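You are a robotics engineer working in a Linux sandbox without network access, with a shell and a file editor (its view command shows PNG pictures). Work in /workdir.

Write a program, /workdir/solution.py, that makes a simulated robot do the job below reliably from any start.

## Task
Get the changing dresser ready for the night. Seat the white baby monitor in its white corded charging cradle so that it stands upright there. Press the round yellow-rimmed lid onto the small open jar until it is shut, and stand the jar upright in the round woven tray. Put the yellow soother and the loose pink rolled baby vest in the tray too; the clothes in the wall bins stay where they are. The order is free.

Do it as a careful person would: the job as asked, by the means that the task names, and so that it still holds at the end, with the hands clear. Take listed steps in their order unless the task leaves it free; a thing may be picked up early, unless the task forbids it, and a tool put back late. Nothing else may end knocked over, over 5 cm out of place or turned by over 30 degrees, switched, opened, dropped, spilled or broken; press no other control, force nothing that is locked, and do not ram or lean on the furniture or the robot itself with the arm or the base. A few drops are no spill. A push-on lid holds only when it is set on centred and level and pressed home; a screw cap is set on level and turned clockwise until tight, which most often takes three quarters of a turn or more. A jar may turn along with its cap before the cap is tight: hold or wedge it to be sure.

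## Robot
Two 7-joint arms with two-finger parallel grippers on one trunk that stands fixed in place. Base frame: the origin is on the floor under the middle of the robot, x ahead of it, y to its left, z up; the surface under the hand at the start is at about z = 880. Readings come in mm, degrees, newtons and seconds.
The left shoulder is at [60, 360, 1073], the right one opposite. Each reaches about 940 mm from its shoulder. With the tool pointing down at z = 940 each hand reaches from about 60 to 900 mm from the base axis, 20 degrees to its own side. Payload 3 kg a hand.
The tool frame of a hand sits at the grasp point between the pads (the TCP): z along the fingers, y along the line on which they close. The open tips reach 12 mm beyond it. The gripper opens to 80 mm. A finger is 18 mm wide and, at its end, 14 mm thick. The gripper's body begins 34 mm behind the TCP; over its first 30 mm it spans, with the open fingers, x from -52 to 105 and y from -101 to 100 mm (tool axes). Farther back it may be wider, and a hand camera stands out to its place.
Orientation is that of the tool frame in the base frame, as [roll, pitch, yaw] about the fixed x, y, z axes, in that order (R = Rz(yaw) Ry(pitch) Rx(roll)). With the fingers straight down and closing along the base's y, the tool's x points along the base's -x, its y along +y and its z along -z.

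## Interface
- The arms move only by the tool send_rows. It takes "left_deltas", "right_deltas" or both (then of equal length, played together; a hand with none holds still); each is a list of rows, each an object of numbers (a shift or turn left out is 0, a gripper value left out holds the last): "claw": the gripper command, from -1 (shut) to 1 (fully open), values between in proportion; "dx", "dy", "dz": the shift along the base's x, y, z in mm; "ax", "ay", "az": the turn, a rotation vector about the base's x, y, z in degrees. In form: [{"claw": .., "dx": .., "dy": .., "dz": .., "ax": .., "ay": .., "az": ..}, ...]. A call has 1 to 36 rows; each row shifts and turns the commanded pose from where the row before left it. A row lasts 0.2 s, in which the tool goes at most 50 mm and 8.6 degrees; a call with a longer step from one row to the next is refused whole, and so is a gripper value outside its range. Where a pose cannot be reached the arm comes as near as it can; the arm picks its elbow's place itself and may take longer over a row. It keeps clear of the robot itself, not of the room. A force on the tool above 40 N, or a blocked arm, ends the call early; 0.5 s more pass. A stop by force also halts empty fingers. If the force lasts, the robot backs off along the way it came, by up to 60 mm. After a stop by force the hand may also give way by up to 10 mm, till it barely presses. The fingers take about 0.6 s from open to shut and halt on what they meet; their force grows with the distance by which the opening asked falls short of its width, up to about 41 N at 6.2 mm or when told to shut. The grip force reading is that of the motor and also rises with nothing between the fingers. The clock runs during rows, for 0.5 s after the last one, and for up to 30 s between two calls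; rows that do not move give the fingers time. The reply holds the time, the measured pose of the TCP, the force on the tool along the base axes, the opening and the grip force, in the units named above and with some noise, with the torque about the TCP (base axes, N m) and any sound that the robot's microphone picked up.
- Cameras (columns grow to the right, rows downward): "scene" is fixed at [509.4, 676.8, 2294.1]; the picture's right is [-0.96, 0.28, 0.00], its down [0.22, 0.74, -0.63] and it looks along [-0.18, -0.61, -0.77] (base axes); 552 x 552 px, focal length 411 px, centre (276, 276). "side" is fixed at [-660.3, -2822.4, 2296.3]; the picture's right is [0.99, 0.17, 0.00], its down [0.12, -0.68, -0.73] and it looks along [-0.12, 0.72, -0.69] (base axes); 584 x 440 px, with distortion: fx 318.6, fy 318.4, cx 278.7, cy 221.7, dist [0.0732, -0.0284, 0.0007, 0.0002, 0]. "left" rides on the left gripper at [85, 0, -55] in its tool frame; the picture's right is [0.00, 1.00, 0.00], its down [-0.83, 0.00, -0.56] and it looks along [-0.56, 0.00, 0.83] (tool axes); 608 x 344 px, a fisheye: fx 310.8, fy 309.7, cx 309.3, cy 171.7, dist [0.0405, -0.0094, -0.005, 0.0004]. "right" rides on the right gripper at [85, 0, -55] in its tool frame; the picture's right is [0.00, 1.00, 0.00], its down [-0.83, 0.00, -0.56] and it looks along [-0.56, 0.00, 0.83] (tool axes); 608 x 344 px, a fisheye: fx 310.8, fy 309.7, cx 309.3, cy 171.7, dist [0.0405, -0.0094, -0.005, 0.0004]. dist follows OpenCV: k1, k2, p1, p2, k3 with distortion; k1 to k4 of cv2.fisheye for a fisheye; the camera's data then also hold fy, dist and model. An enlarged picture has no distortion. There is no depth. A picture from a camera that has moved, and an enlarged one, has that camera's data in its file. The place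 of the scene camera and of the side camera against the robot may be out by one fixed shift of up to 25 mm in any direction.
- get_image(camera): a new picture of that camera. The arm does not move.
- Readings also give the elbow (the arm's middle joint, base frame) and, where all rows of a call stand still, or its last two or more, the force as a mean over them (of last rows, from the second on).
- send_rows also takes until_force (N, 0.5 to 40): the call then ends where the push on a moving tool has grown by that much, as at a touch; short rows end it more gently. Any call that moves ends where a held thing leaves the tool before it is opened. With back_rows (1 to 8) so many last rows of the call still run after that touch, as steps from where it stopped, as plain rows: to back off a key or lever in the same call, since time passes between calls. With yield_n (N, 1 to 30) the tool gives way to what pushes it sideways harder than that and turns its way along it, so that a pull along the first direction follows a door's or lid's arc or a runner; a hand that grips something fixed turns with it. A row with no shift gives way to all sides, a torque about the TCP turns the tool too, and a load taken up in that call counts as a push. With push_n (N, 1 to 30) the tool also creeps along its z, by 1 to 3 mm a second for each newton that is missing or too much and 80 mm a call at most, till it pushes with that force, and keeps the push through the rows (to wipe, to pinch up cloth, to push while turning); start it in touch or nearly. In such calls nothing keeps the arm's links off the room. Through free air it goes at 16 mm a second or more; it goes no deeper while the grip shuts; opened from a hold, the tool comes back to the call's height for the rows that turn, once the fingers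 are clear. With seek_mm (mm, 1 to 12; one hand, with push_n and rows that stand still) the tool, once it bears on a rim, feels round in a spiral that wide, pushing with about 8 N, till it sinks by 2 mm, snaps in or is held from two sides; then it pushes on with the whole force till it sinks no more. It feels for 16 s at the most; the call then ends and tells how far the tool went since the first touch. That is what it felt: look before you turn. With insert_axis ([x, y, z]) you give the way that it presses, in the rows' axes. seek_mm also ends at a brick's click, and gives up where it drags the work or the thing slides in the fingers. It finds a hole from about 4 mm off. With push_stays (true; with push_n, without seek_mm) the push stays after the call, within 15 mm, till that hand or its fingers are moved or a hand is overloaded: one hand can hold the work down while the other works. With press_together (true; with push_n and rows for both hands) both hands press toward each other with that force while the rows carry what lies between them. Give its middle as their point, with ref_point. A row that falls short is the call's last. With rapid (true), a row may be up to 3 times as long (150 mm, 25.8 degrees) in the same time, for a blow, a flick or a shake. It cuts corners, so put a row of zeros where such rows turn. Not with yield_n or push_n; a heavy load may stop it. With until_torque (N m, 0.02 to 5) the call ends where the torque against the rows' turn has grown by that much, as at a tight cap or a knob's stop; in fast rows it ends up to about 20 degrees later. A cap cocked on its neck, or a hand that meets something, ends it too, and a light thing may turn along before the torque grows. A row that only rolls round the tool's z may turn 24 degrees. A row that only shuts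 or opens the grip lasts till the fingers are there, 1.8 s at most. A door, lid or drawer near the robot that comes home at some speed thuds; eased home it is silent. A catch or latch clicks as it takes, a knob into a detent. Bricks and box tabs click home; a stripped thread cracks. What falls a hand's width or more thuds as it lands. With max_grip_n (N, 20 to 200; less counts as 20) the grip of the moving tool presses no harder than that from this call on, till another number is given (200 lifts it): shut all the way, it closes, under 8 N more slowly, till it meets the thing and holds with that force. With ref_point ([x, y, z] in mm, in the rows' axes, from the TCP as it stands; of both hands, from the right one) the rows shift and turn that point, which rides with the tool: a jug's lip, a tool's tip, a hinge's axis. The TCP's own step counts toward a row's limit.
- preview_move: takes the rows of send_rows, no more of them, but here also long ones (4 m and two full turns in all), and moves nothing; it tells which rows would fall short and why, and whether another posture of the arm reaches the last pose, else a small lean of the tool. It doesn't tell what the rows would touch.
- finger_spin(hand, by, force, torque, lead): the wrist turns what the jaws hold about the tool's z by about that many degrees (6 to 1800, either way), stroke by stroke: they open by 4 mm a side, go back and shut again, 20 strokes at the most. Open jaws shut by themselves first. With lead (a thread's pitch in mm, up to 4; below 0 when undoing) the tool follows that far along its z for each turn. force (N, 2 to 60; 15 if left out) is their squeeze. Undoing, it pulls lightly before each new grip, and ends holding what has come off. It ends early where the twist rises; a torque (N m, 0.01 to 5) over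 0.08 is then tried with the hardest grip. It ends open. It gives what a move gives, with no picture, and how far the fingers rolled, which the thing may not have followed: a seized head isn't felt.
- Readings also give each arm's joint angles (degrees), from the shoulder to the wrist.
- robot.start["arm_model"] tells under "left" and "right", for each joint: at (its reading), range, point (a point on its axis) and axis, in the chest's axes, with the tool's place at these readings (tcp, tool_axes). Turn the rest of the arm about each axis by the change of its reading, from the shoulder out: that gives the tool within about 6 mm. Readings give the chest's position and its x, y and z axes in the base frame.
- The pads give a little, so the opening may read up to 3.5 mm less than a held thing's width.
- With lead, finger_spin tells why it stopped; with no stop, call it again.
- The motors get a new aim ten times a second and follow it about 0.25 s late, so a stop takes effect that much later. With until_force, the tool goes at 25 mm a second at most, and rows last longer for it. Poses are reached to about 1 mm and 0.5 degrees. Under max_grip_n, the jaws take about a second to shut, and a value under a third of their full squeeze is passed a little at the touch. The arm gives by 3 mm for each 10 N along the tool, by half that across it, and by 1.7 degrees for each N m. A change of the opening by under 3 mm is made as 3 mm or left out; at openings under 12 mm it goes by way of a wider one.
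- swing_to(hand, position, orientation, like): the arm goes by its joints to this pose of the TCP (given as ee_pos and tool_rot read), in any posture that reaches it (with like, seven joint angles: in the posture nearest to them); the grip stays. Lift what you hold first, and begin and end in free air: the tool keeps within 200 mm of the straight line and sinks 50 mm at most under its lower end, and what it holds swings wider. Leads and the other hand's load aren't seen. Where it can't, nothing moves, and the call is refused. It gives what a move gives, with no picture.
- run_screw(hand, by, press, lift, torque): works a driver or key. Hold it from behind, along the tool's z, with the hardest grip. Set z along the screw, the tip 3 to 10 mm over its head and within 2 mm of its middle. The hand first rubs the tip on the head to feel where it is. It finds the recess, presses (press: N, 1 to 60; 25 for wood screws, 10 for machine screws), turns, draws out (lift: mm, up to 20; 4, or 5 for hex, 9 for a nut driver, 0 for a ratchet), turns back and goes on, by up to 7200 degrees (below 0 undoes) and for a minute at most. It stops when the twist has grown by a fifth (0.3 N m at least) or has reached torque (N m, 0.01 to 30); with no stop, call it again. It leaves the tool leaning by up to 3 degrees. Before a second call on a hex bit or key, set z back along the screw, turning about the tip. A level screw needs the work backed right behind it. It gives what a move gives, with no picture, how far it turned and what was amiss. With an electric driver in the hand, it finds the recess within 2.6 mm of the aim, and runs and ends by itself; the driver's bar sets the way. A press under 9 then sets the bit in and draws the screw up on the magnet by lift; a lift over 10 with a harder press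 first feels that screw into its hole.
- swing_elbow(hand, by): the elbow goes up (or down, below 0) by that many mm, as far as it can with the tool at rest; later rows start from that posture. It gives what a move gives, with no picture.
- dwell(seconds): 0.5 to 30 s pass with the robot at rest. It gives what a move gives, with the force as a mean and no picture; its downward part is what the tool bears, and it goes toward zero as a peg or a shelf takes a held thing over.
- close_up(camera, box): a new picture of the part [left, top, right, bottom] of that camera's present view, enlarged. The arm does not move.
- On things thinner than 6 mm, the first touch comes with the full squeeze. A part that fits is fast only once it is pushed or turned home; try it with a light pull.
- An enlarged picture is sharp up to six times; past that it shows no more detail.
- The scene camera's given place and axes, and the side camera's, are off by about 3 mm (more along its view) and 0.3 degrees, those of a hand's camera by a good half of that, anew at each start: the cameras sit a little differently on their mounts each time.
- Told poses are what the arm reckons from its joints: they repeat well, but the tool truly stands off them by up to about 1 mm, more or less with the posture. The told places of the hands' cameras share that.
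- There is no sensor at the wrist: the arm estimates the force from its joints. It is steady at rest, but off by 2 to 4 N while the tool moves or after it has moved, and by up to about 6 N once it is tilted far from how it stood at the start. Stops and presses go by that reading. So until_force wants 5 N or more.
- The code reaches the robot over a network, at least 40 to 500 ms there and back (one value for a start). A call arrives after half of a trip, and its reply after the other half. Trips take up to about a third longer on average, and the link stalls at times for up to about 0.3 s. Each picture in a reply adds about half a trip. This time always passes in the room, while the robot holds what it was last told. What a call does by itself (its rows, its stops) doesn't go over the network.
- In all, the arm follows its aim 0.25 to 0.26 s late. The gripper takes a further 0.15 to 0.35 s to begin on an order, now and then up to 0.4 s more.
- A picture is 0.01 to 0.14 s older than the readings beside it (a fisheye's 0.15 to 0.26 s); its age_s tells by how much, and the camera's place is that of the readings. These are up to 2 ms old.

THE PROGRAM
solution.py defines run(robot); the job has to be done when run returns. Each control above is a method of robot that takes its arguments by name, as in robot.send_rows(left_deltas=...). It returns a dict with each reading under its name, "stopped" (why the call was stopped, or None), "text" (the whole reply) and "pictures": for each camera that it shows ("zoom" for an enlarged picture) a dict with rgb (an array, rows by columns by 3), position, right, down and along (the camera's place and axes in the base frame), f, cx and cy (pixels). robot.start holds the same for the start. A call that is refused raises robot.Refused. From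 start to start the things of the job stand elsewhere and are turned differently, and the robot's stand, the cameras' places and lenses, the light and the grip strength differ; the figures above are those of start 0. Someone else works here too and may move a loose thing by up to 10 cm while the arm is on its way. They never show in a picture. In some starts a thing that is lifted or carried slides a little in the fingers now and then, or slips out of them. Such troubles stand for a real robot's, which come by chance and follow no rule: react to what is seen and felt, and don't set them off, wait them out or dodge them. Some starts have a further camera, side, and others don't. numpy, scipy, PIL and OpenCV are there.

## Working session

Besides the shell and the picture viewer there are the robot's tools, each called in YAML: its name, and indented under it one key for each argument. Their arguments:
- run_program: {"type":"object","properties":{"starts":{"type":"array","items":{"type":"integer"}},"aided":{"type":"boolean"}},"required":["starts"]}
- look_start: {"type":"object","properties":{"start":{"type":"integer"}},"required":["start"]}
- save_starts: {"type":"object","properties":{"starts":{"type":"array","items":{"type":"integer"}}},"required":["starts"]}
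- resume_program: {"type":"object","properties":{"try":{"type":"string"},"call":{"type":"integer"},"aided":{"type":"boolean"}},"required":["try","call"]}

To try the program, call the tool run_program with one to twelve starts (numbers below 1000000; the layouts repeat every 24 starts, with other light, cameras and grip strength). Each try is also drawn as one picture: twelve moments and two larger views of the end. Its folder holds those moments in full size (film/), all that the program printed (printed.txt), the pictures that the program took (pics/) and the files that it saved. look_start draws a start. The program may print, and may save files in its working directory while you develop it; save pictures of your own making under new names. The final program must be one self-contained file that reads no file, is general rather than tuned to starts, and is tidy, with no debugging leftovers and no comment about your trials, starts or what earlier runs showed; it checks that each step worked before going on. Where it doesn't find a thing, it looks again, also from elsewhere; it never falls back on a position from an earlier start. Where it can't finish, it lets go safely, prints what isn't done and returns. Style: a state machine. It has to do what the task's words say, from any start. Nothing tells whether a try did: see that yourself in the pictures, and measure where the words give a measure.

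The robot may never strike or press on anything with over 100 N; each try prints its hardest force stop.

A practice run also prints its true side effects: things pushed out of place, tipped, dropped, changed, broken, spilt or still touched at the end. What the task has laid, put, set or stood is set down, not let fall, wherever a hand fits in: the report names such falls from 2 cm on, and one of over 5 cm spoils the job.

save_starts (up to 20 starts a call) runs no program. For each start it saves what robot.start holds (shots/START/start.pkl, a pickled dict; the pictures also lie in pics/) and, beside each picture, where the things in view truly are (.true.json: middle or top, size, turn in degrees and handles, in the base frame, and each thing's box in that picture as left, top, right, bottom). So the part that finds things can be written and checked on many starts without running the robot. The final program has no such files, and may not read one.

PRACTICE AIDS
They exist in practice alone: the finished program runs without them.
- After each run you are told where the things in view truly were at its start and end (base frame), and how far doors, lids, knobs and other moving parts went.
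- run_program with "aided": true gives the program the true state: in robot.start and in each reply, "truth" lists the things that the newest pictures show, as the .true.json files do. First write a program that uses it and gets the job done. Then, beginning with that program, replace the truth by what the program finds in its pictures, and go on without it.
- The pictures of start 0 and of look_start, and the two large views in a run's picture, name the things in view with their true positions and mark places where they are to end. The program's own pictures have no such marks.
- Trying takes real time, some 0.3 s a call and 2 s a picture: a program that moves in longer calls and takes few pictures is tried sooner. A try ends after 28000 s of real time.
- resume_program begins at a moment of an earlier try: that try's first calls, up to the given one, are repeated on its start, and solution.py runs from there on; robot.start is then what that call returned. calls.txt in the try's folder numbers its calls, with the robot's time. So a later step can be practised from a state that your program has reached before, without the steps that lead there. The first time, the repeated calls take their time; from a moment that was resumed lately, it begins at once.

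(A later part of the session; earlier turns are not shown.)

```bash
cd /workdir; cat src/e_scene.py src/g_plan.py
```

```text
# -------------------------------------------------------------------------- what stands where

SURE = 0.5      # least score of a sighting that counts
PLAIN = 0.75    # score of a sighting that needs no second thought
FALLEN = 0.8    # a search trusts the sighting of a fallen thing by this much less


def distance_to(solid, points):
    """Signed distance from points, given in the solid's frame."""
    low, high = np.array(solid.low, float), np.array(solid.high, float)
    offset, half = points - (low + high) / 2, (high - low) / 2
    gaps = np.abs(offset) - half
    if solid.rounded:
        radial = np.hypot(offset[..., 0], offset[..., 1]) - half[0]
        gaps = np.stack([np.maximum(radial, -radial - solid.wall) if solid.wall else radial, gaps[..., 2]], axis=-1)
    return np.linalg.norm(np.maximum(gaps, 0), axis=-1) + np.minimum(gaps.max(axis=-1), 0)


def spare_from(solid, points, radii):
    return (distance_to(solid, points) - radii).min(axis=-1) - solid.pad


def confirms(sighting):
    """Where a thing is expected, a good outline makes up for colours lost to shade or glare."""
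    return sighting.score > SURE and sighting.edge > 0.5 or sighting.edge > 0.64 and sighting.fill > 0.4


def right_way_round(picture, sighting, blind):
    """Only its aerial tells the monitor's front from its back, and its head from its foot."""
    kind = KINDS["monitor"]
    poses = [turned(sighting.pose, 180 * axis, apply(sighting.pose, kind.middle)) for axis in sighting.pose[:3, :3].T]
    other = max((judge(picture, kind, pose, blind) for pose in poses if pose[2, 2] > -0.5), key=lambda s: s.mark)
    return other if other.mark > 1.3 * sighting.mark + 10 else sighting


class Scene:
    """The poses of the things, kept up to date from the pictures."""

    def __init__(self):
        self.names = ["cradle", "tray", "monitor", "jar", "lid", "soother", "vest"]
        self.poses = {}
        self.doubt = {}
        self.anchor = None              # where the cradle has been seen more than once
        self.lost = set(self.names)     # to be searched for
        self.unseen = set()             # expected at their poses, but not yet seen there

    @property
    def room(self):
        """The furniture's frame: where the cradle stands, or stood before it was pushed."""
        return self.anchor if self.anchor is not None or "cradle" in self.lost else self.poses["cradle"]

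    def middle(self, name):
        return apply(self.poses[name], KINDS[name].middle)

    def local(self, name, point):
        return apply(inverse(self.poses[name]), point)

    def has_fallen(self, name):
        return KINDS[name].upright and self.poses[name][2, 2] < 0.9

    def on_top(self, point, margin=0.0):
        if self.room is None:
            return 150 < point[0] < 1100 and -900 < point[1] < 600
        local = apply(inverse(self.room), point)[:2]
        return bool(np.all(local > TOP_LOW + margin) and np.all(local < TOP_HIGH - margin))

    def floor_at(self, name, point):
        """The height of what would carry a thing at this place."""
        def near(other, radius):
            return other in self.poses and other != name and np.hypot(*self.local(other, point)[:2]) < radius

        if name == "lid" and near("jar", 32):
            return self.poses["jar"][2, 3] + LID_ON_RIM
        if name != "cradle" and near("tray", TRAY_INNER):
            return TABLE + TRAY_FLOOR
        return TABLE + SEAT[2] * (name != "tray" and near("cradle", 50))

    def clearance(self, points, radii=0.0, without=()):
        """Room to spare, over the last axis of points, from the furniture and the things."""
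        placed = [(self.poses[name], KINDS[name].solids) for name in self.poses if name not in without]
        if self.room is not None:
            placed.append((self.room, FURNITURE))
        spare = np.full(points.shape[:-2], 100.0)
        for pose, solids in placed:
            local = apply(inverse(pose), points)
            low, high = local.reshape(-1, 3).min(axis=0), local.reshape(-1, 3).max(axis=0)
            for solid in solids:
                if np.all(low < np.add(solid.high, 130)) and np.all(high > np.subtract(solid.low, 130)):
                    spare = np.minimum(spare, spare_from(solid, local, radii))
        return spare

    def observe(self, picture, covered, held=None):
        """Follow the things that should be in this picture and search it for those that are lost."""
        names = [name for name in self.names if name != held]
        for name in names:
            if name not in self.lost or name == "cradle" and name in self.poses:
                self.track(picture, name, self.blind(picture, covered, name, held))
        for _ in range(2):
            found = [self.search(picture, name, self.blind(picture, covered, name, held))
                     for name in names if name in self.lost]
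            if not any(found):
                break

    def blind(self, picture, covered, name, held):
        """What hides a thing in this picture, and which backdrops are as pale as the pale things."""
        covered, murky = covered.copy(), np.zeros_like(covered)
        if self.room is not None:
            murky = 1 - self.top_mask(picture)
        far = np.linalg.norm(self.middle(name) - picture.position) if name not in self.lost else np.inf
        for other in set(self.poses) - self.lost - {name, held, "tray"}:
            kind = KINDS[other]
            mask = picture.mask_of([apply(self.poses[other], part.points) for part in kind.parts], grow=2)
            if np.linalg.norm(self.middle(other) - picture.position) < far:
                covered |= mask
            elif kind.parts[0].colour == "pale":
                murky |= mask
        if not {name, "tray"} & self.lost and name not in ("tray", held):
            pieces = apply(self.poses["tray"], TRAY_WALL)
            covered |= picture.mask_of(pieces[np.linalg.norm(pieces.mean(axis=1) - picture.position, axis=1) < far])
        return Blind(covered, murky | covered)

    def top_mask(self, picture):
        """The pixels that show the dresser's top, or something in front of it."""
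        (x0, y0), (x1, y1) = TOP_LOW + 4, TOP_HIGH - 4
        corners = apply(self.room, [(x0, y0, 0), (x1, y0, 0), (x1, y1, 0), (x0, y1, 0)])
        rim = np.vstack([np.linspace(a, b, 60) for a, b in zip(corners, np.roll(corners, -1, axis=0))])
        mask = np.zeros(picture.rgb.shape[:2], np.uint8)
        return cv2.fillPoly(mask, [np.clip(picture.project(rim), -5000, 5000).round().astype(np.int32)], 1)

    def track(self, picture, name, blind):
        kind, pose = KINDS[name], self.poses[name]
        expected = judge(picture, kind, pose, blind)
        if expected.seen < 0.2 or not picture.shows_well(kind, pose):
            return
        sighting = fit(picture, kind, pose, blind)
        if confirms(sighting) and sighting.seen > 0.2:
            self.note(picture, name, sighting, blind)
        elif expected.seen > 0.6 or expected.fill < 0.3:
            self.lost.add(name)

    def track_held(self, picture, covered, name, tool, pose):
        """The pose in the tool frame of a thing that may have slid or swung between the fingers."""
        kind, (x, y, z, tcp) = KINDS[name], tool[:3].T
        freedoms = np.array([[*6 * x, 0, 0, 0], [*3 * y, 0, 0, 0], [*6 * z, 0, 0, 0], [0, 0, 0, *5 * y]])
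        self.poses[name] = tool @ pose
        blind = self.blind(picture, covered, name, None)
        best = fit(picture, kind, tool @ pose, blind, freedoms)
        if best.seen < 0.15:
            return pose
        if best.score < PLAIN and not (kind.soft and best.fill > PLAIN):
            slides = [across * x + along * z for across in range(-36, 37, 9) for along in range(-9, 37, 9)]
            guesses = [judge(picture, kind, shifted(turned(tool @ pose, swing * y, tcp), slide), blind)
                       for slide in slides if slide[2] < 5 for swing in range(-45, 46, 15)]
            others = [fit(picture, kind, guess.pose, blind, freedoms)
                      for guess in sorted(guesses, key=lambda s: s.score * np.sqrt(s.seen))[-8:]]
            others = [s for s in others if s.seen > 0.25 and (s.score > SURE + 0.1 or s.edge > PLAIN)
                      and s.score > best.score + 0.1 and s.edge > best.edge + 0.05]
            best = max([best] + others, key=lambda s: s.score)
        if confirms(best):
            self.unseen.discard(name)
            change = np.abs(apply(best.pose - tool @ pose, kind.points)).max()
            gain = best.score - judge(picture, kind, tool @ pose, blind).score
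            return inverse(tool) @ best.pose if gain > 0.006 * (change - 3) else pose
        if not kind.soft:
            self.unseen.add(name)
        return pose

    def search(self, picture, name, blind):
        """Try the thing on every patch of its colours, in every way that it can lie."""
        kind, guesses = KINDS[name], []
        rests = kind.rests if name in self.poses else kind.rests[:1]
        floors = {TABLE, TABLE + TRAY_FLOOR, TABLE + SEAT[2]}
        if "jar" in self.poses:
            floors.add(self.floor_at(name, self.middle("jar")))
        for part in {part.colour: part for part in kind.parts[::-1] if part.colour in SEED_COLOURS}.values():
            centre = part.points.mean(axis=0)
            for pixel in blobs(picture, part, (blind.murky if part.colour == "pale" else blind.covered) == 0):
                tries = []
                for rest, floor in itertools.product(rests, floors):
                    for yaw in range(0, 360, rest.step):
                        pose = kind.resting(rest, 0, 0, yaw, floor)
                        point = picture.on_level(pixel, apply(pose, centre)[2])
                        if point is not None:
                            pose = shifted(pose, point - apply(pose, centre))
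                            middle = apply(pose, kind.middle)
                            if self.on_top(middle, -10) and self.floor_at(name, middle) == floor:
                                tries.append(judge(picture, kind, pose, blind))
                guesses += sorted(tries, key=lambda s: s.score * s.seen, reverse=True)[:3]
        poses = [guess.pose for guess in sorted(guesses, key=lambda s: s.score * s.seen, reverse=True)[:8]]
        if name in self.poses:
            poses.append(self.poses[name])
        sightings = [fit(picture, kind, pose, blind) for pose in poses]
        sightings = [s if s.pose[2, 2] > 0.99 else s._replace(score=FALLEN * s.score) for s in sightings]
        sightings = [s for s in sightings if s.score > SURE and s.seen > 0.5 and picture.shows_well(kind, s.pose)]
        if sightings:
            self.note(picture, name, max(sightings, key=lambda s: s.score * np.sqrt(s.seen)), blind)
        return bool(sightings)

    def note(self, picture, name, sighting, blind):
        """Take a sighting over, unless an earlier one from a better place says about the same."""
        if name == "monitor" and (righted := right_way_round(picture, sighting, blind)) is not sighting:
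            sighting, self.doubt[name] = righted, np.inf
        middle = apply(sighting.pose, KINDS[name].middle)
        doubt = 0.008 * np.sum((middle - picture.position) ** 2) / (picture.position[2] - TABLE) / sighting.seen ** 1.5
        moved = name in self.lost or np.linalg.norm(middle - self.middle(name)) > 3 + 1.5 * doubt
        if moved or doubt < 1.4 * self.doubt[name]:
            self.poses[name], self.doubt[name] = sighting.pose, doubt
        if name == "cradle" and not moved and np.abs(apply(self.room - self.poses[name], 150 * np.eye(3))).max() < 15:
            self.anchor = self.poses[name]
        self.lost.discard(name)
        self.unseen.discard(name)

    def put(self, name, pose, down):
        """Expect a thing that is let go at this pose to settle on what is under it."""
        kind, axis = KINDS[name], pose[:3, :3] @ down
        middle = apply(pose, kind.middle)
        pose = turned(pose, np.degrees(np.cross(axis, -UP)), middle)
        self.poses[name] = shifted(pose, (self.floor_at(name, middle) - kind.lowest(pose)) * UP)
        self.doubt[name] = 5.0
        self.lost.discard(name)
        self.unseen.add(name)

    def join(self):
        """From now on the jar and its lid are one thing."""
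        self.names = [name for name in self.names if name not in ("jar", "lid")] + ["shut jar"]
        self.poses["shut jar"], self.doubt["shut jar"] = self.poses.pop("jar"), 5.0
        self.poses.pop("lid")
        self.lost -= {"jar", "lid"}
        self.unseen = self.unseen - {"jar", "lid"} | {"shut jar"}


# --------------------------------------------------------------------------------- planning

HOVER = 70.0        # from here the open hand goes in to grip
LIFT = 15.0         # a thing is lifted by this much, and lowered from as high
ALIKE = (20, 20, 20, 40, 12)    # stances that differ by less would fail in the same way
# Where a thing is to go: spots under it and their costs, its yaws there and their costs (None for any),
# what bears it, how it is turned against that, and whether a fallen thing is to go on lying.
Goal = namedtuple("Goal", "spots costs headings support turn lying", defaults=(None, None, 0, False))
Option = namedtuple("Option", "cost stance joints")
Move = namedtuple("Move", "cost name hand grip pick place goal")


def opening_for(width):
    return min(OPEN, width + 34)


def balls_for(opening, load=None):
    balls = hand_balls(opening)
    if load is None:
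        return balls
    points = apply(load.pose, KINDS[load.name].skin)
    return np.vstack([balls, np.c_[points, np.zeros(len(points))]])


def load_of(name, pose, stance, width, lying=False):
    """What a hand at this stance holds once it has gripped the thing at this pose."""
    down = -UP if KINDS[name].upright and not lying else -pose[2, :3]
    return Load(name, inverse(tool_pose(stance)) @ pose, down, width)


class Planner:
    """Finds grips, places and ways that the arms reach and that keep clear of everything."""

    def __init__(self, scene, hands):
        self.scene, self.hands = scene, hands

    def spare(self, hand, points, radii, without):
        """Room to spare around balls of this arm, from the room, the things and the other arm."""
        other_arm = [spare_from(solid, points * (1, hand.outward, 1), radii) for solid in PARKED_ARM]
        return np.min([self.scene.clearance(points, radii, without), *other_arm], axis=0)

    def hand_spare(self, hand, stances, balls, without, floor):
        """Room to spare around the hand at each stance; the fingertips may come close to the floor."""
        points = apply(tool_pose(stances), balls[:, :3])
        body = (points[..., 2] - balls[:, 3])[..., (balls[:, 2] < -30) & (balls[:, 3] + np.abs(balls[:, 0]) > 15)]
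        spare = np.minimum(self.spare(hand, points, balls[:, 3], without), 2 * (body.min(axis=-1) - floor - 5))
        return np.where(points[..., 2].min(axis=-1) > floor - 1, spare, -20.0)

    def arm_spare(self, hand, joints, without):
        return self.spare(hand, *hand.arm.balls(joints), without)

    def best(self, hand, start, stances, costs, balls, without, floor, bound=np.inf):
        """The cheapest of the stances that can be gone into, from above and along the fingers, or None."""
        away = stances[:, :3] - hand.arm.points[0]
        twist = wrapped(stances[:, 3] - np.degrees(np.arctan2(away[:, 1], away[:, 0])))
        costs = (costs + 0.8 * (twist / 180) ** 2 + 0.3 * np.abs(stances[:, 3] - start.stance[3]) / 180
                 + 0.3 * np.abs(stances[:, 4]) / 45 + np.linalg.norm(away, axis=1) / 1000
                 + ramp(hand.outward * stances[:, 1], 0, -300)
                 + 2.5 * sum((np.abs(stances - failed) < ALIKE).all(axis=1) for failed in hand.failures))
        wrists = backed(stances, 207)[:, :3] - hand.arm.points[0]
        least = -4 if hand.load else 0      # a plan that is under way isn't dropped for a hair's breadth
        order = [i for i in np.argsort(costs) if np.linalg.norm(wrists[i]) < 800 and abs(stances[i, 4]) < 60]
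        best = None
        for first in range(0, len(order), 40):
            batch = np.array([i for i in order[first:first + 40] if costs[i] < bound])
            if not len(batch):
                break
            ends = stances[batch]
            column = np.stack([ends, raised(ends, LIFT), backed(ends, HOVER / 2), backed(ends, HOVER)], axis=1)
            spare = self.hand_spare(hand, column, balls, without, floor).min(axis=1)
            batch, ends, spare = batch[spare > least], ends[spare > least], spare[spare > least]
            if not len(batch):
                continue
            above, reached = hand.arm.follow(start.joints, start.stance, backed(ends, HOVER))
            joints, arrived = hand.arm.follow(above, backed(ends, HOVER), ends, steps=2)
            spare = np.min([spare, self.arm_spare(hand, above, without), self.arm_spare(hand, joints, without)], axis=0)
            total = costs[batch] + hand.arm.strain(joints) + 3 * ramp(spare, 22, 0) ** 2
            total[~(reached & arrived & (spare > least))] = np.inf
            if total.min() < bound:
                bound = total.min()
                best = Option(bound, ends[total.argmin()], joints[total.argmin()])
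        return best

    def beside(self, name):
        """The things that a grip on this one needn't keep clear of: itself and what carries it."""
        floor = KINDS[name].lowest(self.scene.poses[name])
        return (name, "jar") if name == "lid" and floor > TABLE + 40 else (name,)

    def picks(self, name):
        """The best stance for each hand, grip and tilt."""
        pose, found = self.scene.poses[name], []
        floor = KINDS[name].lowest(pose)
        for hand, grip in itertools.product(self.hands, KINDS[name].grips_at(pose)):
            balls = balls_for(opening_for(grip.width))
            for tilt in grip.tilts:
                tools = pose @ tool_pose([(*grip.point, yaw, tilt) for yaw in grip.yaws])
                level = [tool for tool in tools if abs(tool[2, 1]) < 0.05]
                stances = np.array([stance_of(tool, near) for tool in level for near in (-180, 180)]).reshape(-1, 5)
                stances = stances[np.abs(stances[:, 3]) < 235]
                pick = self.best(hand, hand, stances, grip.cost, balls, self.beside(name), floor)
                if pick:
                    found.append((hand, grip, pick))
        return sorted(found, key=lambda entry: entry[2].cost)

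    def stances_at(self, load, spots, yaws):
        """Stances, by spot and yaw of the hand, that bring the load to rest on these spots."""
        kind, down = KINDS[load.name], load.pose[:3, :3] @ load.down
        tools = tool_pose([(0, 0, 0, yaw, np.degrees(np.arctan2(down[0], down[2]))) for yaw in yaws])
        stances = np.array([stance_of(tool, yaw) for tool, yaw in zip(tools, yaws)])
        stances[:, :2] = -apply(tools @ load.pose, kind.middle)[:, :2]
        stances[:, 2] = -kind.lowest(tools[0] @ load.pose)
        return stances + (np.asarray(spots) @ np.eye(3, 5))[:, None]

    def place(self, hand, start, load, goal, bound=np.inf):
        if goal.headings is None:
            yaws = start.stance[3] + np.arange(-360, 361, 20)
            turn_costs = np.zeros(len(yaws))
        else:
            own = heading(tool_pose(self.stances_at(load, [(0, 0, 0)], [0])[0, 0]) @ load.pose)
            yaws = np.add.outer(wrapped(np.array(list(goal.headings)) - own), (-360, 0, 360)).ravel()
            turn_costs = np.repeat(list(goal.headings.values()), 3)
        keep = np.abs(yaws) < 235
        stances = self.stances_at(load, goal.spots, yaws[keep]).reshape(-1, 5)
        costs = np.add.outer(goal.costs, turn_costs[keep]).ravel()
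        balls = balls_for(opening_for(load.width), load)
        return self.best(hand, start, stances, costs, balls, (load.name, goal.support), goal.spots[0][2], bound)

    def move(self, name, goal, picks=None):
        """The cheapest way to bring a thing to its goal in one grip, or None."""
        best = None
        for hand, grip, pick in self.picks(name) if picks is None else picks:
            load = load_of(name, self.scene.poses[name], pick.stance, grip.width, goal.lying)
            place = self.place(hand, pick, load, goal, best.cost - pick.cost if best else np.inf)
            if place:
                best = Move(pick.cost + place.cost, name, hand, grip, pick.stance, place.stance, goal)
        return best

    def can_put_down(self, hand):
        """Whether the load, lowered as it is, would stand on the open top."""
        load = hand.load
        kind, pose = KINDS[load.name], hand.pose @ load.pose
        lowered, middle = raised(hand.stance, TABLE - kind.lowest(pose)), apply(pose, kind.middle)
        balls = balls_for(opening_for(load.width), load)
        return (angle_between(pose[:3, :3] @ load.down, -UP) < 10 and self.scene.on_top(middle, 50)
                and self.scene.floor_at(load.name, middle) == TABLE
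                and self.hand_spare(hand, lowered[None], balls, (load.name,), TABLE)[0] > 0)

    def after(self, move):
        """A planner for the scene as it will be after a move."""
        scene = copy.copy(self.scene)
        pose = tool_pose(move.place) @ inverse(tool_pose(move.pick)) @ scene.poses[move.name]
        scene.poses = {**scene.poses, move.name: pose}
        return Planner(scene, self.hands)

    def route(self, hand, end):
        """Stances that lead to `end` clear of everything, low with a load and high without; or None."""
        start, load, room = hand.stance, hand.load, self.scene.room
        if room is None:
            return [end]
        without = (load.name,) if load else ()
        balls = balls_for(hand.opening if load else OPEN, load)
        hang = start[2] - apply(hand.pose, balls[:, :3])[:, 2].min()
        length = np.linalg.norm((end - start)[:2] + 1e-3)
        far = length > 60 or abs(end[3] - start[3]) > 30
        heights = (0, 42, 58, 76, 110, 150, 190, 230) if load else (0, 60, 120, 190, 240, 300)[3 * far:]
        along = np.r_[(end - start)[:2] + 1e-3, 0, 0, 0] / length
        across, inward = np.r_[-along[1], along[0], 0, 0, 0], np.r_[room[:3, 0], 0, 0]
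        short_of = [np.r_[end[:2], start[2], end[3:]] - by * along for by in (90, 130, 190, 260) if by < length - 20]

        def drawn_out(stance):
            return stance - max(apply(inverse(room), stance[:3])[0] + 270, 0) * inward

        ways = []
        for height in heights:
            a, b = (raised(stance, max(TABLE + height + hang - stance[2], 0)) for stance in (start, end))
            ways += [[a, b], [b], [a], [a, drawn_out(a), drawn_out(b), b], [drawn_out(start), drawn_out(b), b],
                     [a, np.r_[a[:3], b[3:]], b], [a, np.r_[b[:3], a[3:]], b]]
            ways += [[a, (a + b) / 2 + aside * across, b] for aside in (-160, -80, 80, 160)]
            if load:
                ways += [[low, np.r_[low[:2], max(low[2], b[2]), low[3:]], b] for low in short_of]
                ways += [[a, b - by * inward] for by in (40, 80)] + [[a, drawn_out(a), drawn_out(b), b - 60 * inward]]
        rated = {}
        for way in ways:
            way = [start] + [b for a, b in zip([start] + way, way) if np.abs(b - a).max() > 1 < np.abs(b - end).max()]
            stances = np.vstack([start] + sampled(way + [end], 15, 5))
            height = stances[:, 2].mean() - hang - TABLE
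            if load is None or all(self.scene.on_top(stance[:3], 10) for stance in way[1:]):
                cost = 15 * len(stances) + 25 * len(way) + (6 * height if load else 0)
                rated[np.round(way).tobytes()] = cost, way + [end], stances
        need = min(12, *self.hand_spare(hand, np.array([start, end]), balls, without, TABLE - 3)) - 1
        usable = []
        for cost, way, stances in sorted(rated.values(), key=lambda entry: entry[0]):
            if usable and cost > min(entry[0] for entry in usable):
                break
            lack = need - self.hand_spare(hand, stances, balls, without, TABLE - 3).min()
            if lack < max(need, 0) + 3:
                usable.append((cost + 150 * max(lack, 0) + self.arm_penalty(hand, way, without), way[1:]))
        for cost, way in sorted(usable, key=lambda entry: entry[0])[:5]:
            if np.isfinite(cost) and hand.can_follow(way):
                return way
        return None

    def arm_penalty(self, hand, way, without):
        """Infinite if the arm would touch something on this way, high if it would come off badly."""
        joints, penalty = hand.joints, 0.0
        least = min(self.arm_spare(hand, joints[None], without)[0], 0) - 4
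        for start, leg in zip(way, sampled(way, 30, 10)):
            postures, reached = hand.arm.follow(joints, start, leg)
            if self.arm_spare(hand, postures, without).min() < least:
                return np.inf
            joints, penalty = postures[-1], penalty + 2000 * (not reached.all())
        return penalty + 600 * (abs(joints[2]) > max(MOST_TWIST, abs(hand.joints[2]) + 20))
```

```bash
cd /workdir; cat src/c_vision.py src/d_body.py; cat tools/dev.py
```

```text
# ------------------------------------------------------------------------------------ vision

# Hues, as log(red / green) and log(blue / green), that the dresser's top may have under a camera's colour cast.
WOOD_HUES = np.array(list(itertools.product(np.linspace(0, 0.36, 13), np.linspace(-0.48, -0.27, 8))))
SEED_COLOURS = ("pale", "blue", "green", "yellow", "pink", "wicker")
# Shares from 0 to 1 of a thing's colours, of its outline, of it in view and all in all; pixels of its small marks.
Sighting = namedtuple("Sighting", "pose fill edge seen score mark", defaults=(0.0,))
# Masks of a picture: what is covered, and where a pale thing wouldn't stand out either.
Blind = namedtuple("Blind", "covered murky")


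def ramp(value, low, high):
    return np.clip((value - low) / (high - low), 0, 1)


class Picture:
    """One picture of a hand camera: its lens and how far each pixel has each colour."""

    def __init__(self, data, wood_hues):
        self.rgb = np.asarray(data["rgb"])
        self.position = np.asarray(data["position"], float)
        self.axes = np.array([data["right"], data["down"], data["along"]], float)
        self.focal = np.array([data["f"], data.get("fy", data["f"])], float)
        self.centre = np.array([data["cx"], data["cy"]], float)
        self.fisheye = np.r_[np.asarray(data["dist"])[::-1], 1.0] if data.get("model") == "fisheye" else None
        self.size = np.array(self.rgb.shape[1::-1])
        self.wood_hues = wood_hues

    def project(self, points):
        local = (np.asarray(points, float) - self.position) @ self.axes.T
        if self.fisheye is None:
            return self.centre + self.focal * local[..., :2] / np.maximum(local[..., 2:], 1.0)
        off = np.linalg.norm(local[..., :2], axis=-1, keepdims=True) + 1e-9
        angle = np.minimum(np.arctan2(off, local[..., 2:]), 1.6)
        return self.centre + self.focal * local[..., :2] / off * angle * np.polyval(self.fisheye, angle ** 2)

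    def on_level(self, pixel, z):
        """The point at height z that a pixel shows, or None above the horizon."""
        flat = (np.asarray(pixel, float) - self.centre) / self.focal
        if self.fisheye is None:
            ray = np.r_[flat, 1.0] @ self.axes
        else:
            angle = bent = np.linalg.norm(flat) + 1e-9
            for _ in range(8):
                angle = bent / np.polyval(self.fisheye, angle ** 2)
            ray = np.r_[flat / bent * np.sin(angle), np.cos(angle)] @ self.axes
        reach = (z - self.position[2]) / min(ray[2], -1e-9)
        return self.position + ray * reach if ray[2] < -0.1 and reach > 0 else None

    def pixels_per_mm(self, point):
        return self.focal[0] / np.linalg.norm(point - self.position)

    def shows_well(self, kind, pose):
        """False from too close by, and at so low an angle that glare washes the colours out."""
        distance = np.linalg.norm(apply(pose, kind.middle) - self.position)
        return 0.65 * np.ptp(kind.points[:, 1]) < distance < max(2.3 * (self.position[2] - TABLE), 220)

    def contains(self, pixels, margin=0):
        return ((pixels >= margin) & (pixels <= self.size - 1 - margin)).all(axis=-1)

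    @cached_property
    def smooth(self):
        return cv2.GaussianBlur(self.rgb.astype(np.float32), (0, 0), 0.8) + 4

    @cached_property
    def shades(self):
        """Hue and, with less weight, brightness: what changes at an edge."""
        bright = self.smooth.mean(axis=2, keepdims=True)
        return np.dstack([self.smooth[..., [0, 2]] / bright, 0.35 * np.log(bright)])

    @cached_property
    def hues(self):
        return np.log(self.smooth[..., [0, 2]] / self.smooth[..., [1]])

    @cached_property
    def wood(self):
        """The hue of the dresser's top: the commonest one near those that it may have."""
        hues = self.hues[::4, ::4].reshape(-1, 2)
        wood = max(self.wood_hues, key=lambda hue: np.sum(np.linalg.norm(hues - hue, axis=1) < 0.05))
        for radius in (0.12, 0.08, 0.06):
            near = hues[np.linalg.norm(hues - wood, axis=1) < radius]
            if len(near) > 0.15 * len(hues):
                wood = np.median(near, axis=0)
        return wood.astype(np.float32)

    @cached_property
    def colours(self):
        """Shares from 0 to 1, judged against the wood so that light and colour cast drop out."""
        red, blue = np.moveaxis(self.hues - self.wood, -1, 0)
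        cool, rosy = 0.88 * blue - 0.47 * red, 0.47 * blue + 0.88 * red
        pink = ramp(rosy, 0.06, 0.14) * ramp(cool, -0.25, -0.1)
        green = ramp(-rosy, 0.07, 0.17) * ramp(-red, 0.12, 0.22)
        yellow = ramp(0.12 * np.minimum(cool + 0.25, 0) - rosy, 0.05, 0.13) * ramp(cool, 0.08, -0.04) * (1 - green)
        pale = np.maximum(ramp(cool, 0.03, 0.13) * (1 - pink), green)
        wicker = ramp(-cool, 0.06, 0.2) * ramp(rosy, -0.2, -0.1)
        light = self.smooth[..., 0] / np.median(self.smooth[::4, ::4, 0])
        return {"pink": pink, "green": green, "yellow": yellow, "pale": pale,
                "dark": ramp(light, 0.75, 0.4) * (1 - wicker),
                "screen": ramp(light, 0.95, 0.7) * ramp(-red, 0.12, 0.22),
                "label": np.minimum(1 - yellow, ramp(np.maximum(cool, -2 * red), 0.05, 0.2)),
                "blue": ramp(cool, 0.38, 0.48),
                "teat": ramp(rosy, -0.28, -0.16),
                "wicker": cv2.morphologyEx(wicker, cv2.MORPH_CLOSE, np.ones((5, 5), np.uint8))}

    def outline(self, points):
        """Points along the silhouette of a convex body, a few pixels apart."""
        rays = points - self.position
        sight = rays.mean(axis=0) / np.linalg.norm(rays.mean(axis=0))
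        across = np.cross(sight, self.axes[1])
        across /= np.linalg.norm(across)
        plane = rays @ np.array([across, np.cross(sight, across)]).T / np.maximum(rays @ sight, 1.0)[:, None]
        hull = cv2.convexHull((1000 * plane).astype(np.float32), returnPoints=False).ravel()
        hull = np.r_[hull, hull[0]]
        run = np.r_[0, np.cumsum(np.linalg.norm(np.diff(plane[hull], axis=0), axis=1))]
        steps = np.linspace(0, run[-1], int(np.clip(run[-1] * self.focal[0] / 3, 16, 140)), endpoint=False)
        return np.column_stack([np.interp(steps, run, points[hull, i]) for i in range(3)])

    def area(self, points):
        """Pixels that a convex body takes, those outside the picture too."""
        return max(cv2.contourArea(cv2.convexHull(self.project(points).astype(np.float32))), 1.0)

    def paint(self, canvas, points, value=1):
        """Fill the silhouette of a convex body on a canvas of the picture's size."""
        if ((points - self.position) @ self.axes[2]).max() > 0:
            pixels = np.clip(self.project(self.outline(points)), -5000, 5000)
            cv2.fillPoly(canvas, [np.round(pixels * 8).astype(np.int32)], value, shift=3)

    def mask_of(self, bodies, grow=0):
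        canvas = np.zeros(self.rgb.shape[:2], np.uint8)
        for points in bodies:
            self.paint(canvas, points)
        return cv2.dilate(canvas, np.ones((2 * grow + 1, 2 * grow + 1), np.uint8))


def sample(image, pixels):
    pixels = pixels.astype(np.float32)
    return cv2.remap(image, pixels[..., 0], pixels[..., 1], cv2.INTER_LINEAR, borderMode=cv2.BORDER_REPLICATE)


def either_side(profiles, window):
    """Means of the samples just before and just after each place along the profiles."""
    means = sliding_window_view(profiles, window, axis=1).mean(axis=-1)
    return means[:, :-window - 1], means[:, window + 1:]


def inside_polygon(pixels, polygon):
    sides = np.roll(polygon, -1, axis=0) - polygon
    offset = pixels[:, None] - polygon
    cross = sides[:, 0] * offset[..., 1] - sides[:, 1] * offset[..., 0]
    return (cross > 0).all(axis=1) | (cross < 0).all(axis=1)


def find_edges(picture, kind, pose, blind, reach):
    """Search across the expected outline, `reach` mm each way, for where the colour ends.

    Returns the visible outline points, their normals and the pixel offsets (NaN without an edge).
    """
    parts = kind.parts_shown(pose, picture.position)
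    outlines = [picture.outline(apply(pose, part.points)) for part in parts]
    polygons = [picture.project(points) for points in outlines]
    scale = picture.pixels_per_mm(apply(pose, kind.middle))
    window = int(np.clip(1.25 * kind.rough * scale, 2, 5 * kind.rough))
    span = int(np.clip(reach * scale, 2, 45))
    steps = np.arange(-span - window, span + window + 1)
    found = [(np.zeros((0, 3)), np.zeros((0, 2)), np.zeros(0))]
    for index, (part, points, pixels) in enumerate(zip(parts, outlines, polygons)):
        if part.patch:
            continue
        hidden = blind.murky if part.colour == "pale" else blind.covered
        tangents = np.roll(pixels, -1, axis=0) - np.roll(pixels, 1, axis=0)
        normals = tangents[:, ::-1] * (1, -1) / (np.linalg.norm(tangents, axis=1, keepdims=True) + 1e-9)
        normals *= np.sign(np.sum(normals * (pixels - pixels.mean(axis=0))))
        keep = picture.contains(pixels, window + 1) & (sample(hidden, (pixels + window * normals)[None])[0] == 0)
        for other, polygon in enumerate(polygons):
            if other > index or (other < index and parts[other].colour == part.colour):
                keep &= ~inside_polygon(pixels + normals, polygon)
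        if not keep.any():
            continue
        points, pixels, normals = points[keep], pixels[keep], normals[keep]
        line = pixels[:, None] + steps[:, None] * normals[:, None]
        inside, outside = either_side(sample(picture.colours[part.colour], line), window)
        shades = sample(picture.shades, line)
        contrast = np.linalg.norm(np.subtract(*either_side(shades, window)), axis=2)
        drop = np.maximum(inside - outside, (part.colour != "wicker") * 0.9 * inside * contrast / (contrast + 0.1))
        blocked = (sample(hidden, line) > 0) | ~picture.contains(line)
        drop[sliding_window_view(blocked, 2 * window + 1, axis=1).any(axis=2)] = 0
        places = steps[window:-window]
        rows, best = np.arange(len(points)), np.argmax(drop - 0.3 * np.abs(places) / span, axis=1)
        view = shades[rows[:, None], best[:, None] + np.arange(2 * window + 1)]
        view -= view[:, -1:]
        level = (view * view[:, :1]).sum(axis=2) / ((view[:, :1] ** 2).sum(axis=2) + 1e-6)
        offsets = places[best] - window - 0.5 + np.clip(level, 0, 1).sum(axis=1)
        found.append((points, normals, np.where(drop[rows, best] > 0.35, offsets, np.nan)))
    return tuple(np.concatenate(column) for column in zip(*found))


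def freedoms_on_table(kind, pose):
    """Ways a pose may change, as rows of (shift, turn), each scaled by how far it is likely to."""
    ways = [(30, 0, 0, 0, 0, 0), (0, 30, 0, 0, 0, 0)]
    if not (kind.round and abs(pose[2, 2]) > 0.99):
        ways.append((0, 0, 0, 0, 0, 20))
    return np.array(ways, float)


def fit(picture, kind, pose, blind, freedoms=None):
    """Move a pose within its freedoms till the thing's outline lies on the picture's edges."""
    freedoms = freedoms_on_table(kind, pose) if freedoms is None else freedoms
    total = np.zeros(len(freedoms))
    for reach in kind.rough * np.array([12, 8, 6, 4, 2.5, 1.7, 1.7]):
        points, normals, offsets = find_edges(picture, kind, pose, blind, reach)
        hit = ~np.isnan(offsets)
        if hit.sum() < 6:
            break
        points, normals, offsets = points[hit], normals[hit], offsets[hit]
        middle = apply(pose, kind.middle)
        speeds = freedoms[:, None, :3] + np.cross(np.radians(freedoms[:, None, 3:]), points - middle)
        slopes = ((picture.project(points + 1e-3 * speeds) - picture.project(points)) * normals).sum(axis=2).T / 1e-3
        spread, step = max(0.35 * reach * picture.pixels_per_mm(middle), 0.8), np.zeros(len(freedoms))
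        for _ in range(3):
            weights = 1 / (1 + ((offsets - slopes @ step) / spread) ** 2) ** 2 / (3 * spread) ** 2
            step = np.linalg.solve(slopes.T @ (weights[:, None] * slopes) + np.eye(len(freedoms)),
                                   slopes.T @ (weights * offsets) - total)
        total += step
        change = step @ freedoms
        pose = shifted(turned(pose, change[3:], middle), change[:3])
    return judge(picture, kind, pose, blind)


def judge(picture, kind, pose, blind):
    """How well a pose explains the picture: colours inside, edges around, and the share in view."""
    labels, parts = np.zeros_like(blind.covered), kind.parts_shown(pose, picture.position)
    for index, part in enumerate(parts):
        picture.paint(labels, apply(pose, part.points), index + 1)
    left, top, width, height = cv2.boundingRect(labels)
    box = np.s_[top:top + height, left:left + width]
    shares = []
    for index, part in enumerate(parts):
        hidden = blind.murky if part.colour == "pale" else blind.covered
        shares.append(picture.colours[part.colour][box][(labels[box] == index + 1) & (hidden[box] == 0)])
    shown = sum(map(len, shares))
    if shown < 20:
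        return Sighting(pose, 0.0, 0.0, 0.0, 0.0)
    fill = np.concatenate(shares).mean()
    in_view = [len(share) / picture.area(apply(pose, part.points)) for part, share in zip(parts, shares)]
    marks = [share for part, share, view in zip(parts, shares, in_view)
             if part is not kind.parts[0] and len(share) > 3 and view > 0.2]
    offsets = find_edges(picture, kind, pose, blind, 2.5 * kind.rough)[2]
    slack = max(1.2, kind.rough * picture.pixels_per_mm(apply(pose, kind.middle)))
    edge = np.nan_to_num(1 / (1 + (offsets / slack) ** 4)).sum() / (len(offsets) + 2)
    seen = max(shown / picture.area(apply(pose, kind.points)),
               *(0.3 * view for part, view in zip(parts, in_view) if not part.patch))
    score = fill ** 2 * (0.3 + 0.7 * edge) * (0.5 + 0.5 * min([mark.mean() for mark in marks] + [0.6]) / 0.6)
    return Sighting(pose, fill, edge, min(seen, 1.0), score, sum(mark.sum() * mark.mean() for mark in marks))


def blobs(picture, part, region):
    """Middles of the patches of a part's colour that are large enough to be it, largest first."""
    mask = ((picture.colours[part.colour] > 0.8) & region).astype(np.uint8)
    if part.patch:
        mask = cv2.morphologyEx(mask, cv2.MORPH_CLOSE, np.ones((5, 5), np.uint8))
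    mask = cv2.morphologyEx(mask, cv2.MORPH_OPEN, np.ones((3, 3), np.uint8))
    contours = cv2.findContours(mask, cv2.RETR_EXTERNAL, cv2.CHAIN_APPROX_SIMPLE)[0]
    face = np.prod(np.sort(np.ptp(part.points, axis=0))[1:])
    for contour in sorted(contours, key=cv2.contourArea, reverse=True)[:6]:
        moments, area = cv2.moments(cv2.convexHull(contour)), cv2.contourArea(contour)
        if area > 8:
            pixel = np.array([moments["m10"], moments["m01"]]) / moments["m00"]
            point = picture.on_level(pixel, TABLE + part.points[:, 2].mean())
            if point is not None and area > 0.12 * face * picture.pixels_per_mm(point) ** 2:
                yield pixel


# ------------------------------------------------------------------------------ the robot's body

def finger_boxes(opening):
    """Both fingers as boxes in the tool frame: the pads first, then what carries them."""
    boxes = [((-9, 0, -8), (9, 16, 12)), ((-11, 10, -34), (11, 27, -8))]
    return [(np.multiply(low, side) + shift, np.multiply(high, side) + shift)
            for low, high in boxes
            for side, shift in (((1, 1, 1), (0, opening / 2, 0)), ((1, -1, 1), (0, -opening / 2, 0)))]


MOST_TWIST = 75.0       # of the upper arm; past it the shoulder tends to wind up
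HAND_BOXES = [((-20, -102, -65), (20, 102, -34)), ((-32, -102, -100), (32, 102, -65)),
              ((-52, -20, -82), (-30, 20, -43)), ((25, -13, -95), (80, 13, -68))]
CAMERA_CORNERS = [(x, y, z) for x, z in ((107, -72), (97, -52), (77, -62), (87, -83)) for y in (-13, 13)]
# Balls (x, y, z, radius) that cover the hand and the last link, in the tool frame.
HAND_BALLS = np.vstack(
    [np.c_[points, np.zeros(len(points))]
     for points in [shell(low, high, 26) for low, high in HAND_BOXES] + [np.array(CAMERA_CORNERS)]]
    + [[(0, 0, z, 47) for z in (-130, -170, -210, -245)], [(0, 55, -142, 36)]])


# The right arm while it is parked, as the left one has to keep clear of it: its column and its hand.
PARKING = np.array([250.0, 470.0, 1230.0, 0.0, 0.0])
PARKED_ARM = [cylinder(110, 700, 1190, 15, 60, -360), Solid((-150, -575, 1215), (300, -365, 1600), 15)]


def pads(opening):
    """The dark finger pads as a thing to fit, in the tool frame."""
    points = np.vstack([block((-9.5, 1, -4.2), (8.7, 9.4, 10)),
                        lathe([(10, 0.7)], -0.4, 2.9, 12)[:, (0, 2, 1)]]) + (0, opening / 2, 0)
    return Kind([Part(points * (1, side, 1), "dark") for side in (1, -1)], [], [Rest(0, 0, 30)], rough=0.5)


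def hand_balls(opening):
    points = np.vstack([shell(low, high, 20) for low, high in finger_boxes(opening)])
    return np.vstack([np.c_[points, np.zeros(len(points))], HAND_BALLS])


class Arm:
    """Kinematics of one arm, for many postures at once."""

    def __init__(self, model, chest):
        self.rest = np.array(model["at"], float)
        self.low, self.high = np.array(model["range"], float).T
        self.points = apply(chest, model["point"])
        self.axes = np.array(model["axis"]) @ chest[:3, :3].T
        self.crosses = np.cross(np.eye(3), self.axes[:, None])
        self.tool = frame(model["tcp"])
        self.tool[:3, :3] = np.array(model["tool_axes"]).T
        self.tool = chest @ self.tool

    def forward(self, joints):
        """The joints' places and axes and the tool's pose."""
        pose, points, axes = np.tile(np.eye(4), (len(joints), 1, 1)), [], []
        for angle, point, axis, cross in zip(np.radians(joints - self.rest).T, self.points, self.axes, self.crosses):
            points.append(apply(pose, point))
            axes.append(pose[:, :3, :3] @ axis)
            step = np.tile(np.eye(4), (len(joints), 1, 1))
            step[:, :3, :3] += np.sin(angle)[:, None, None] * cross + (1 - np.cos(angle))[:, None, None] * cross @ cross
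            step[:, :3, 3] = point - step[:, :3, :3] @ point
            pose = pose @ step
        return np.stack(points, axis=1), np.stack(axes, axis=1), pose @ self.tool

    def follow(self, joints, start, ends, steps=8):
        """Joints after going straight from a stance to each of many, and whether each gets there."""
        joints = np.broadcast_to(joints, (len(ends), 7)).astype(float)
        for share in np.r_[np.repeat(np.linspace(0, 1, steps + 1)[1:], 2), 1, 1, 1]:
            goal = tool_pose(start + share * (ends - start))
            points, axes, tool = self.forward(joints)
            turn = Rotation.from_matrix(goal[:, :3, :3] @ tool[:, :3, :3].transpose(0, 2, 1)).as_rotvec()
            error = np.hstack([(goal - tool)[:, :3, 3] / 300, turn])
            jacobian = np.concatenate([np.cross(axes, tool[:, None, :3, 3] - points) / 300, axes], axis=2)
            for _ in range(2):
                normal = jacobian.transpose(0, 2, 1) @ jacobian + 0.004 * np.eye(6)
                change = np.clip(np.degrees(jacobian @ np.linalg.solve(normal, error[..., None]))[..., 0], -25, 25)
                jacobian[(joints + change < self.low + 3) | (joints + change > self.high - 3)] = 0
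            joints = np.clip(joints + change, self.low + 3, self.high - 3)
        return joints, np.linalg.norm(error, axis=1) < 0.006

    def balls(self, joints):
        """Balls that cover the forearm and the wrist."""
        points = self.forward(joints)[0]
        shares = np.linspace(0, 1, 6)[:, None]
        return points[:, None, 3] + shares * (points[:, None, 4] - points[:, None, 3]), np.full(6, 68.0)

    def strain(self, joints):
        """Grows as joints come near their ends, the wrist comes straight or the upper arm twists."""
        room = np.minimum(joints - self.low, self.high - joints)
        return ((ramp(room, 22, 0) ** 2).sum(axis=1) + 2 * ramp(joints[:, 5], 22, -5)
                + ramp(np.abs(joints[:, 2]), 35, MOST_TWIST))


# ---- development logging
import pickle, time, traceback
np.set_printoptions(suppress=True, linewidth=200)
LOG = []
import builtins
_TR = open("trace.txt", "w", buffering=1)
def trace(*a): builtins.print(*a, file=_TR)
def print(*a): trace("!!", *a); builtins.print(*a)
TRUTH = {}
NAMES = {"monitor": "baby monitor", "cradle": "monitor cradle", "jar": "clay mask jar", "shut jar": "clay mask jar", "lid": "lid",
         "soother": "soother", "vest": "rolled baby vest", "tray": "seagrass tray"}
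def _f(a, d=1): return "[" + " ".join(f"{x:.{d}f}" for x in np.ravel(a)) + "]"
class Tap:
    def __init__(s, r):
        s._r = r; s.start = r.start; s.Refused = r.Refused; s.n = 0; s.truth = r.start.get("truth", []); s.pic = None
    def __getattr__(s, k):
        f = getattr(s._r, k)
        def call(**kw):
            s.n += 1
            try: r = f(**kw)
            except s.Refused as e:
                trace(f"  #{s.n} {k} REFUSED {e}"); raise
            if k == "get_image": s.truth = r.get("truth", []); s.pic = r["pictures"]
            elif k == "preview_move":
                if "fall short" in r["text"]: trace(f"  #{s.n} preview:", r["text"][:300])
            elif "t" in r:
                h = kw.get("hand") or ("left" if "left_deltas" in kw else "right")
                st = stance_of(frame(r[h + "_ee_pos"], *r[h + "_tool_rot"][::-1]))
                heard = [l for l in r["text"].splitlines() if "heard" in l or "first touch" in l]
                trace(f"  #{s.n} t{r['t']:.0f} {k[:9]} {h[0]} n{len(kw.get(h + '_deltas', []))} uf{kw.get('until_force', '-')} {_f(st)} w{r[h + '_gripper_width']} g{r[h + '_finger_force']} F{_f(r[h + '_force'], 0)} J{_f(r[h + '_joint angles'], 0)}",
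                      (r["stopped"] or "")[:140].replace("the force on the tool changed by as much as was asked", "TOUCH").split(";")[0], *heard)
            return r
        return call
_fit = fit
FITS = []
def fit(picture, kind, pose, blind, *a, **k):
    s = _fit(picture, kind, pose, blind, *a, **k); FITS.append((kind, s)); return s
class Dev(Job):
    def look(self, hand, data=None):
        before = copy.deepcopy(self.scene); load = hand.load; wood = hand.wood_hues; FITS.clear()
        super().look(hand, data)
        sc = self.scene; out = ""
        T = {t["name"]: t for t in self.robot.truth if t.get("centre", [0, 0, 2000])[2] < 1130}
        for n in sc.names:
            fs = [s for k, s in FITS if k is KINDS[n]]
            held = hand.load is not None and hand.load.name == n
            if not fs and not (n in sc.lost): continue
            out += f" | {'*' * held}{n[:6]}"
            if fs: s = max(fs, key=lambda s: s.score); out += f" s{s.score:.2f}v{s.seen:.1f}"
            if n in sc.lost and not held: out += " LOST"; continue
            if n not in before.poses or np.linalg.norm(sc.middle(n) - before.middle(n)) > 8 and not held: out += f" @{_f(sc.middle(n), 0)}y{heading(sc.poses[n]):.0f}"
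            if sc.poses[n][2, 2] < 0.995: out += f" tilt{angle_between(sc.poses[n][:3, 2], UP):.0f}"
            if NAMES[n] in T:
                t = T[NAMES[n]]; c = apply(sc.poses[n], (KINDS[n].points.min(0) + KINDS[n].points.max(0)) / 2)
                out += f" e{_f((c - t['centre'])[:3 if held else 2])}" + (f"T{t['tilt']}" if t.get("tilt", 0) else "")
            if held: out += f" in{_f(hand.load.pose[:3, 3])}"
        trace(f"  #{self.robot.n} look {hand.side[0]}{out}")
        LOG.append(dict(n=self.robot.n, side=hand.side, scene=before, after=copy.deepcopy(sc), load=load, load_after=hand.load, wood=wood, reading={k: v for k, v in hand.reading.items() if k.startswith(hand.side)},
                        error=hand.camera_error, truth=self.robot.truth, data={k: v for k, v in (data or self.robot.pic[hand.side]).items() if k != "rgb"}))
def _wrap(name):
    def state(self):
        trace(name.upper()); t = time.process_time(); r = getattr(Job, name)(self); m = self.move
        if name == "choose" and r is State.APPROACH:
            trace(f"  MOVE {m.name} {m.hand.side} cost {m.cost:.1f} w{m.grip.width} {_f(m.pick, 0)} -> {_f(m.place, 0)} {'STAGE' * int(m.goal.spots[0][2] == TABLE)} cpu{time.process_time() - t:.1f}")
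        return r
    setattr(Dev, name, state)
for _s in State:
    if _s is not State.DONE: _wrap(_s.name.lower())
def _plain(x):
    if isinstance(x, Scene): return dict(x.__dict__)
    if isinstance(x, tuple): return tuple(x)
    return x
def run(robot):
    job = Dev(Tap(robot))
    try: job.run()
    except Exception: print(traceback.format_exc())
    trace("camera errors", [None if h.camera_error is None else _f(h.camera_error) for h in job.hands]); print("tries", {k: v for k, v in job.tries.items() if v > 1}, "pics", len(LOG), "cpu", round(time.process_time()))
    pickle.dump([{k: _plain(v) for k, v in e.items()} for e in LOG], open("log.pkl", "wb"))
```

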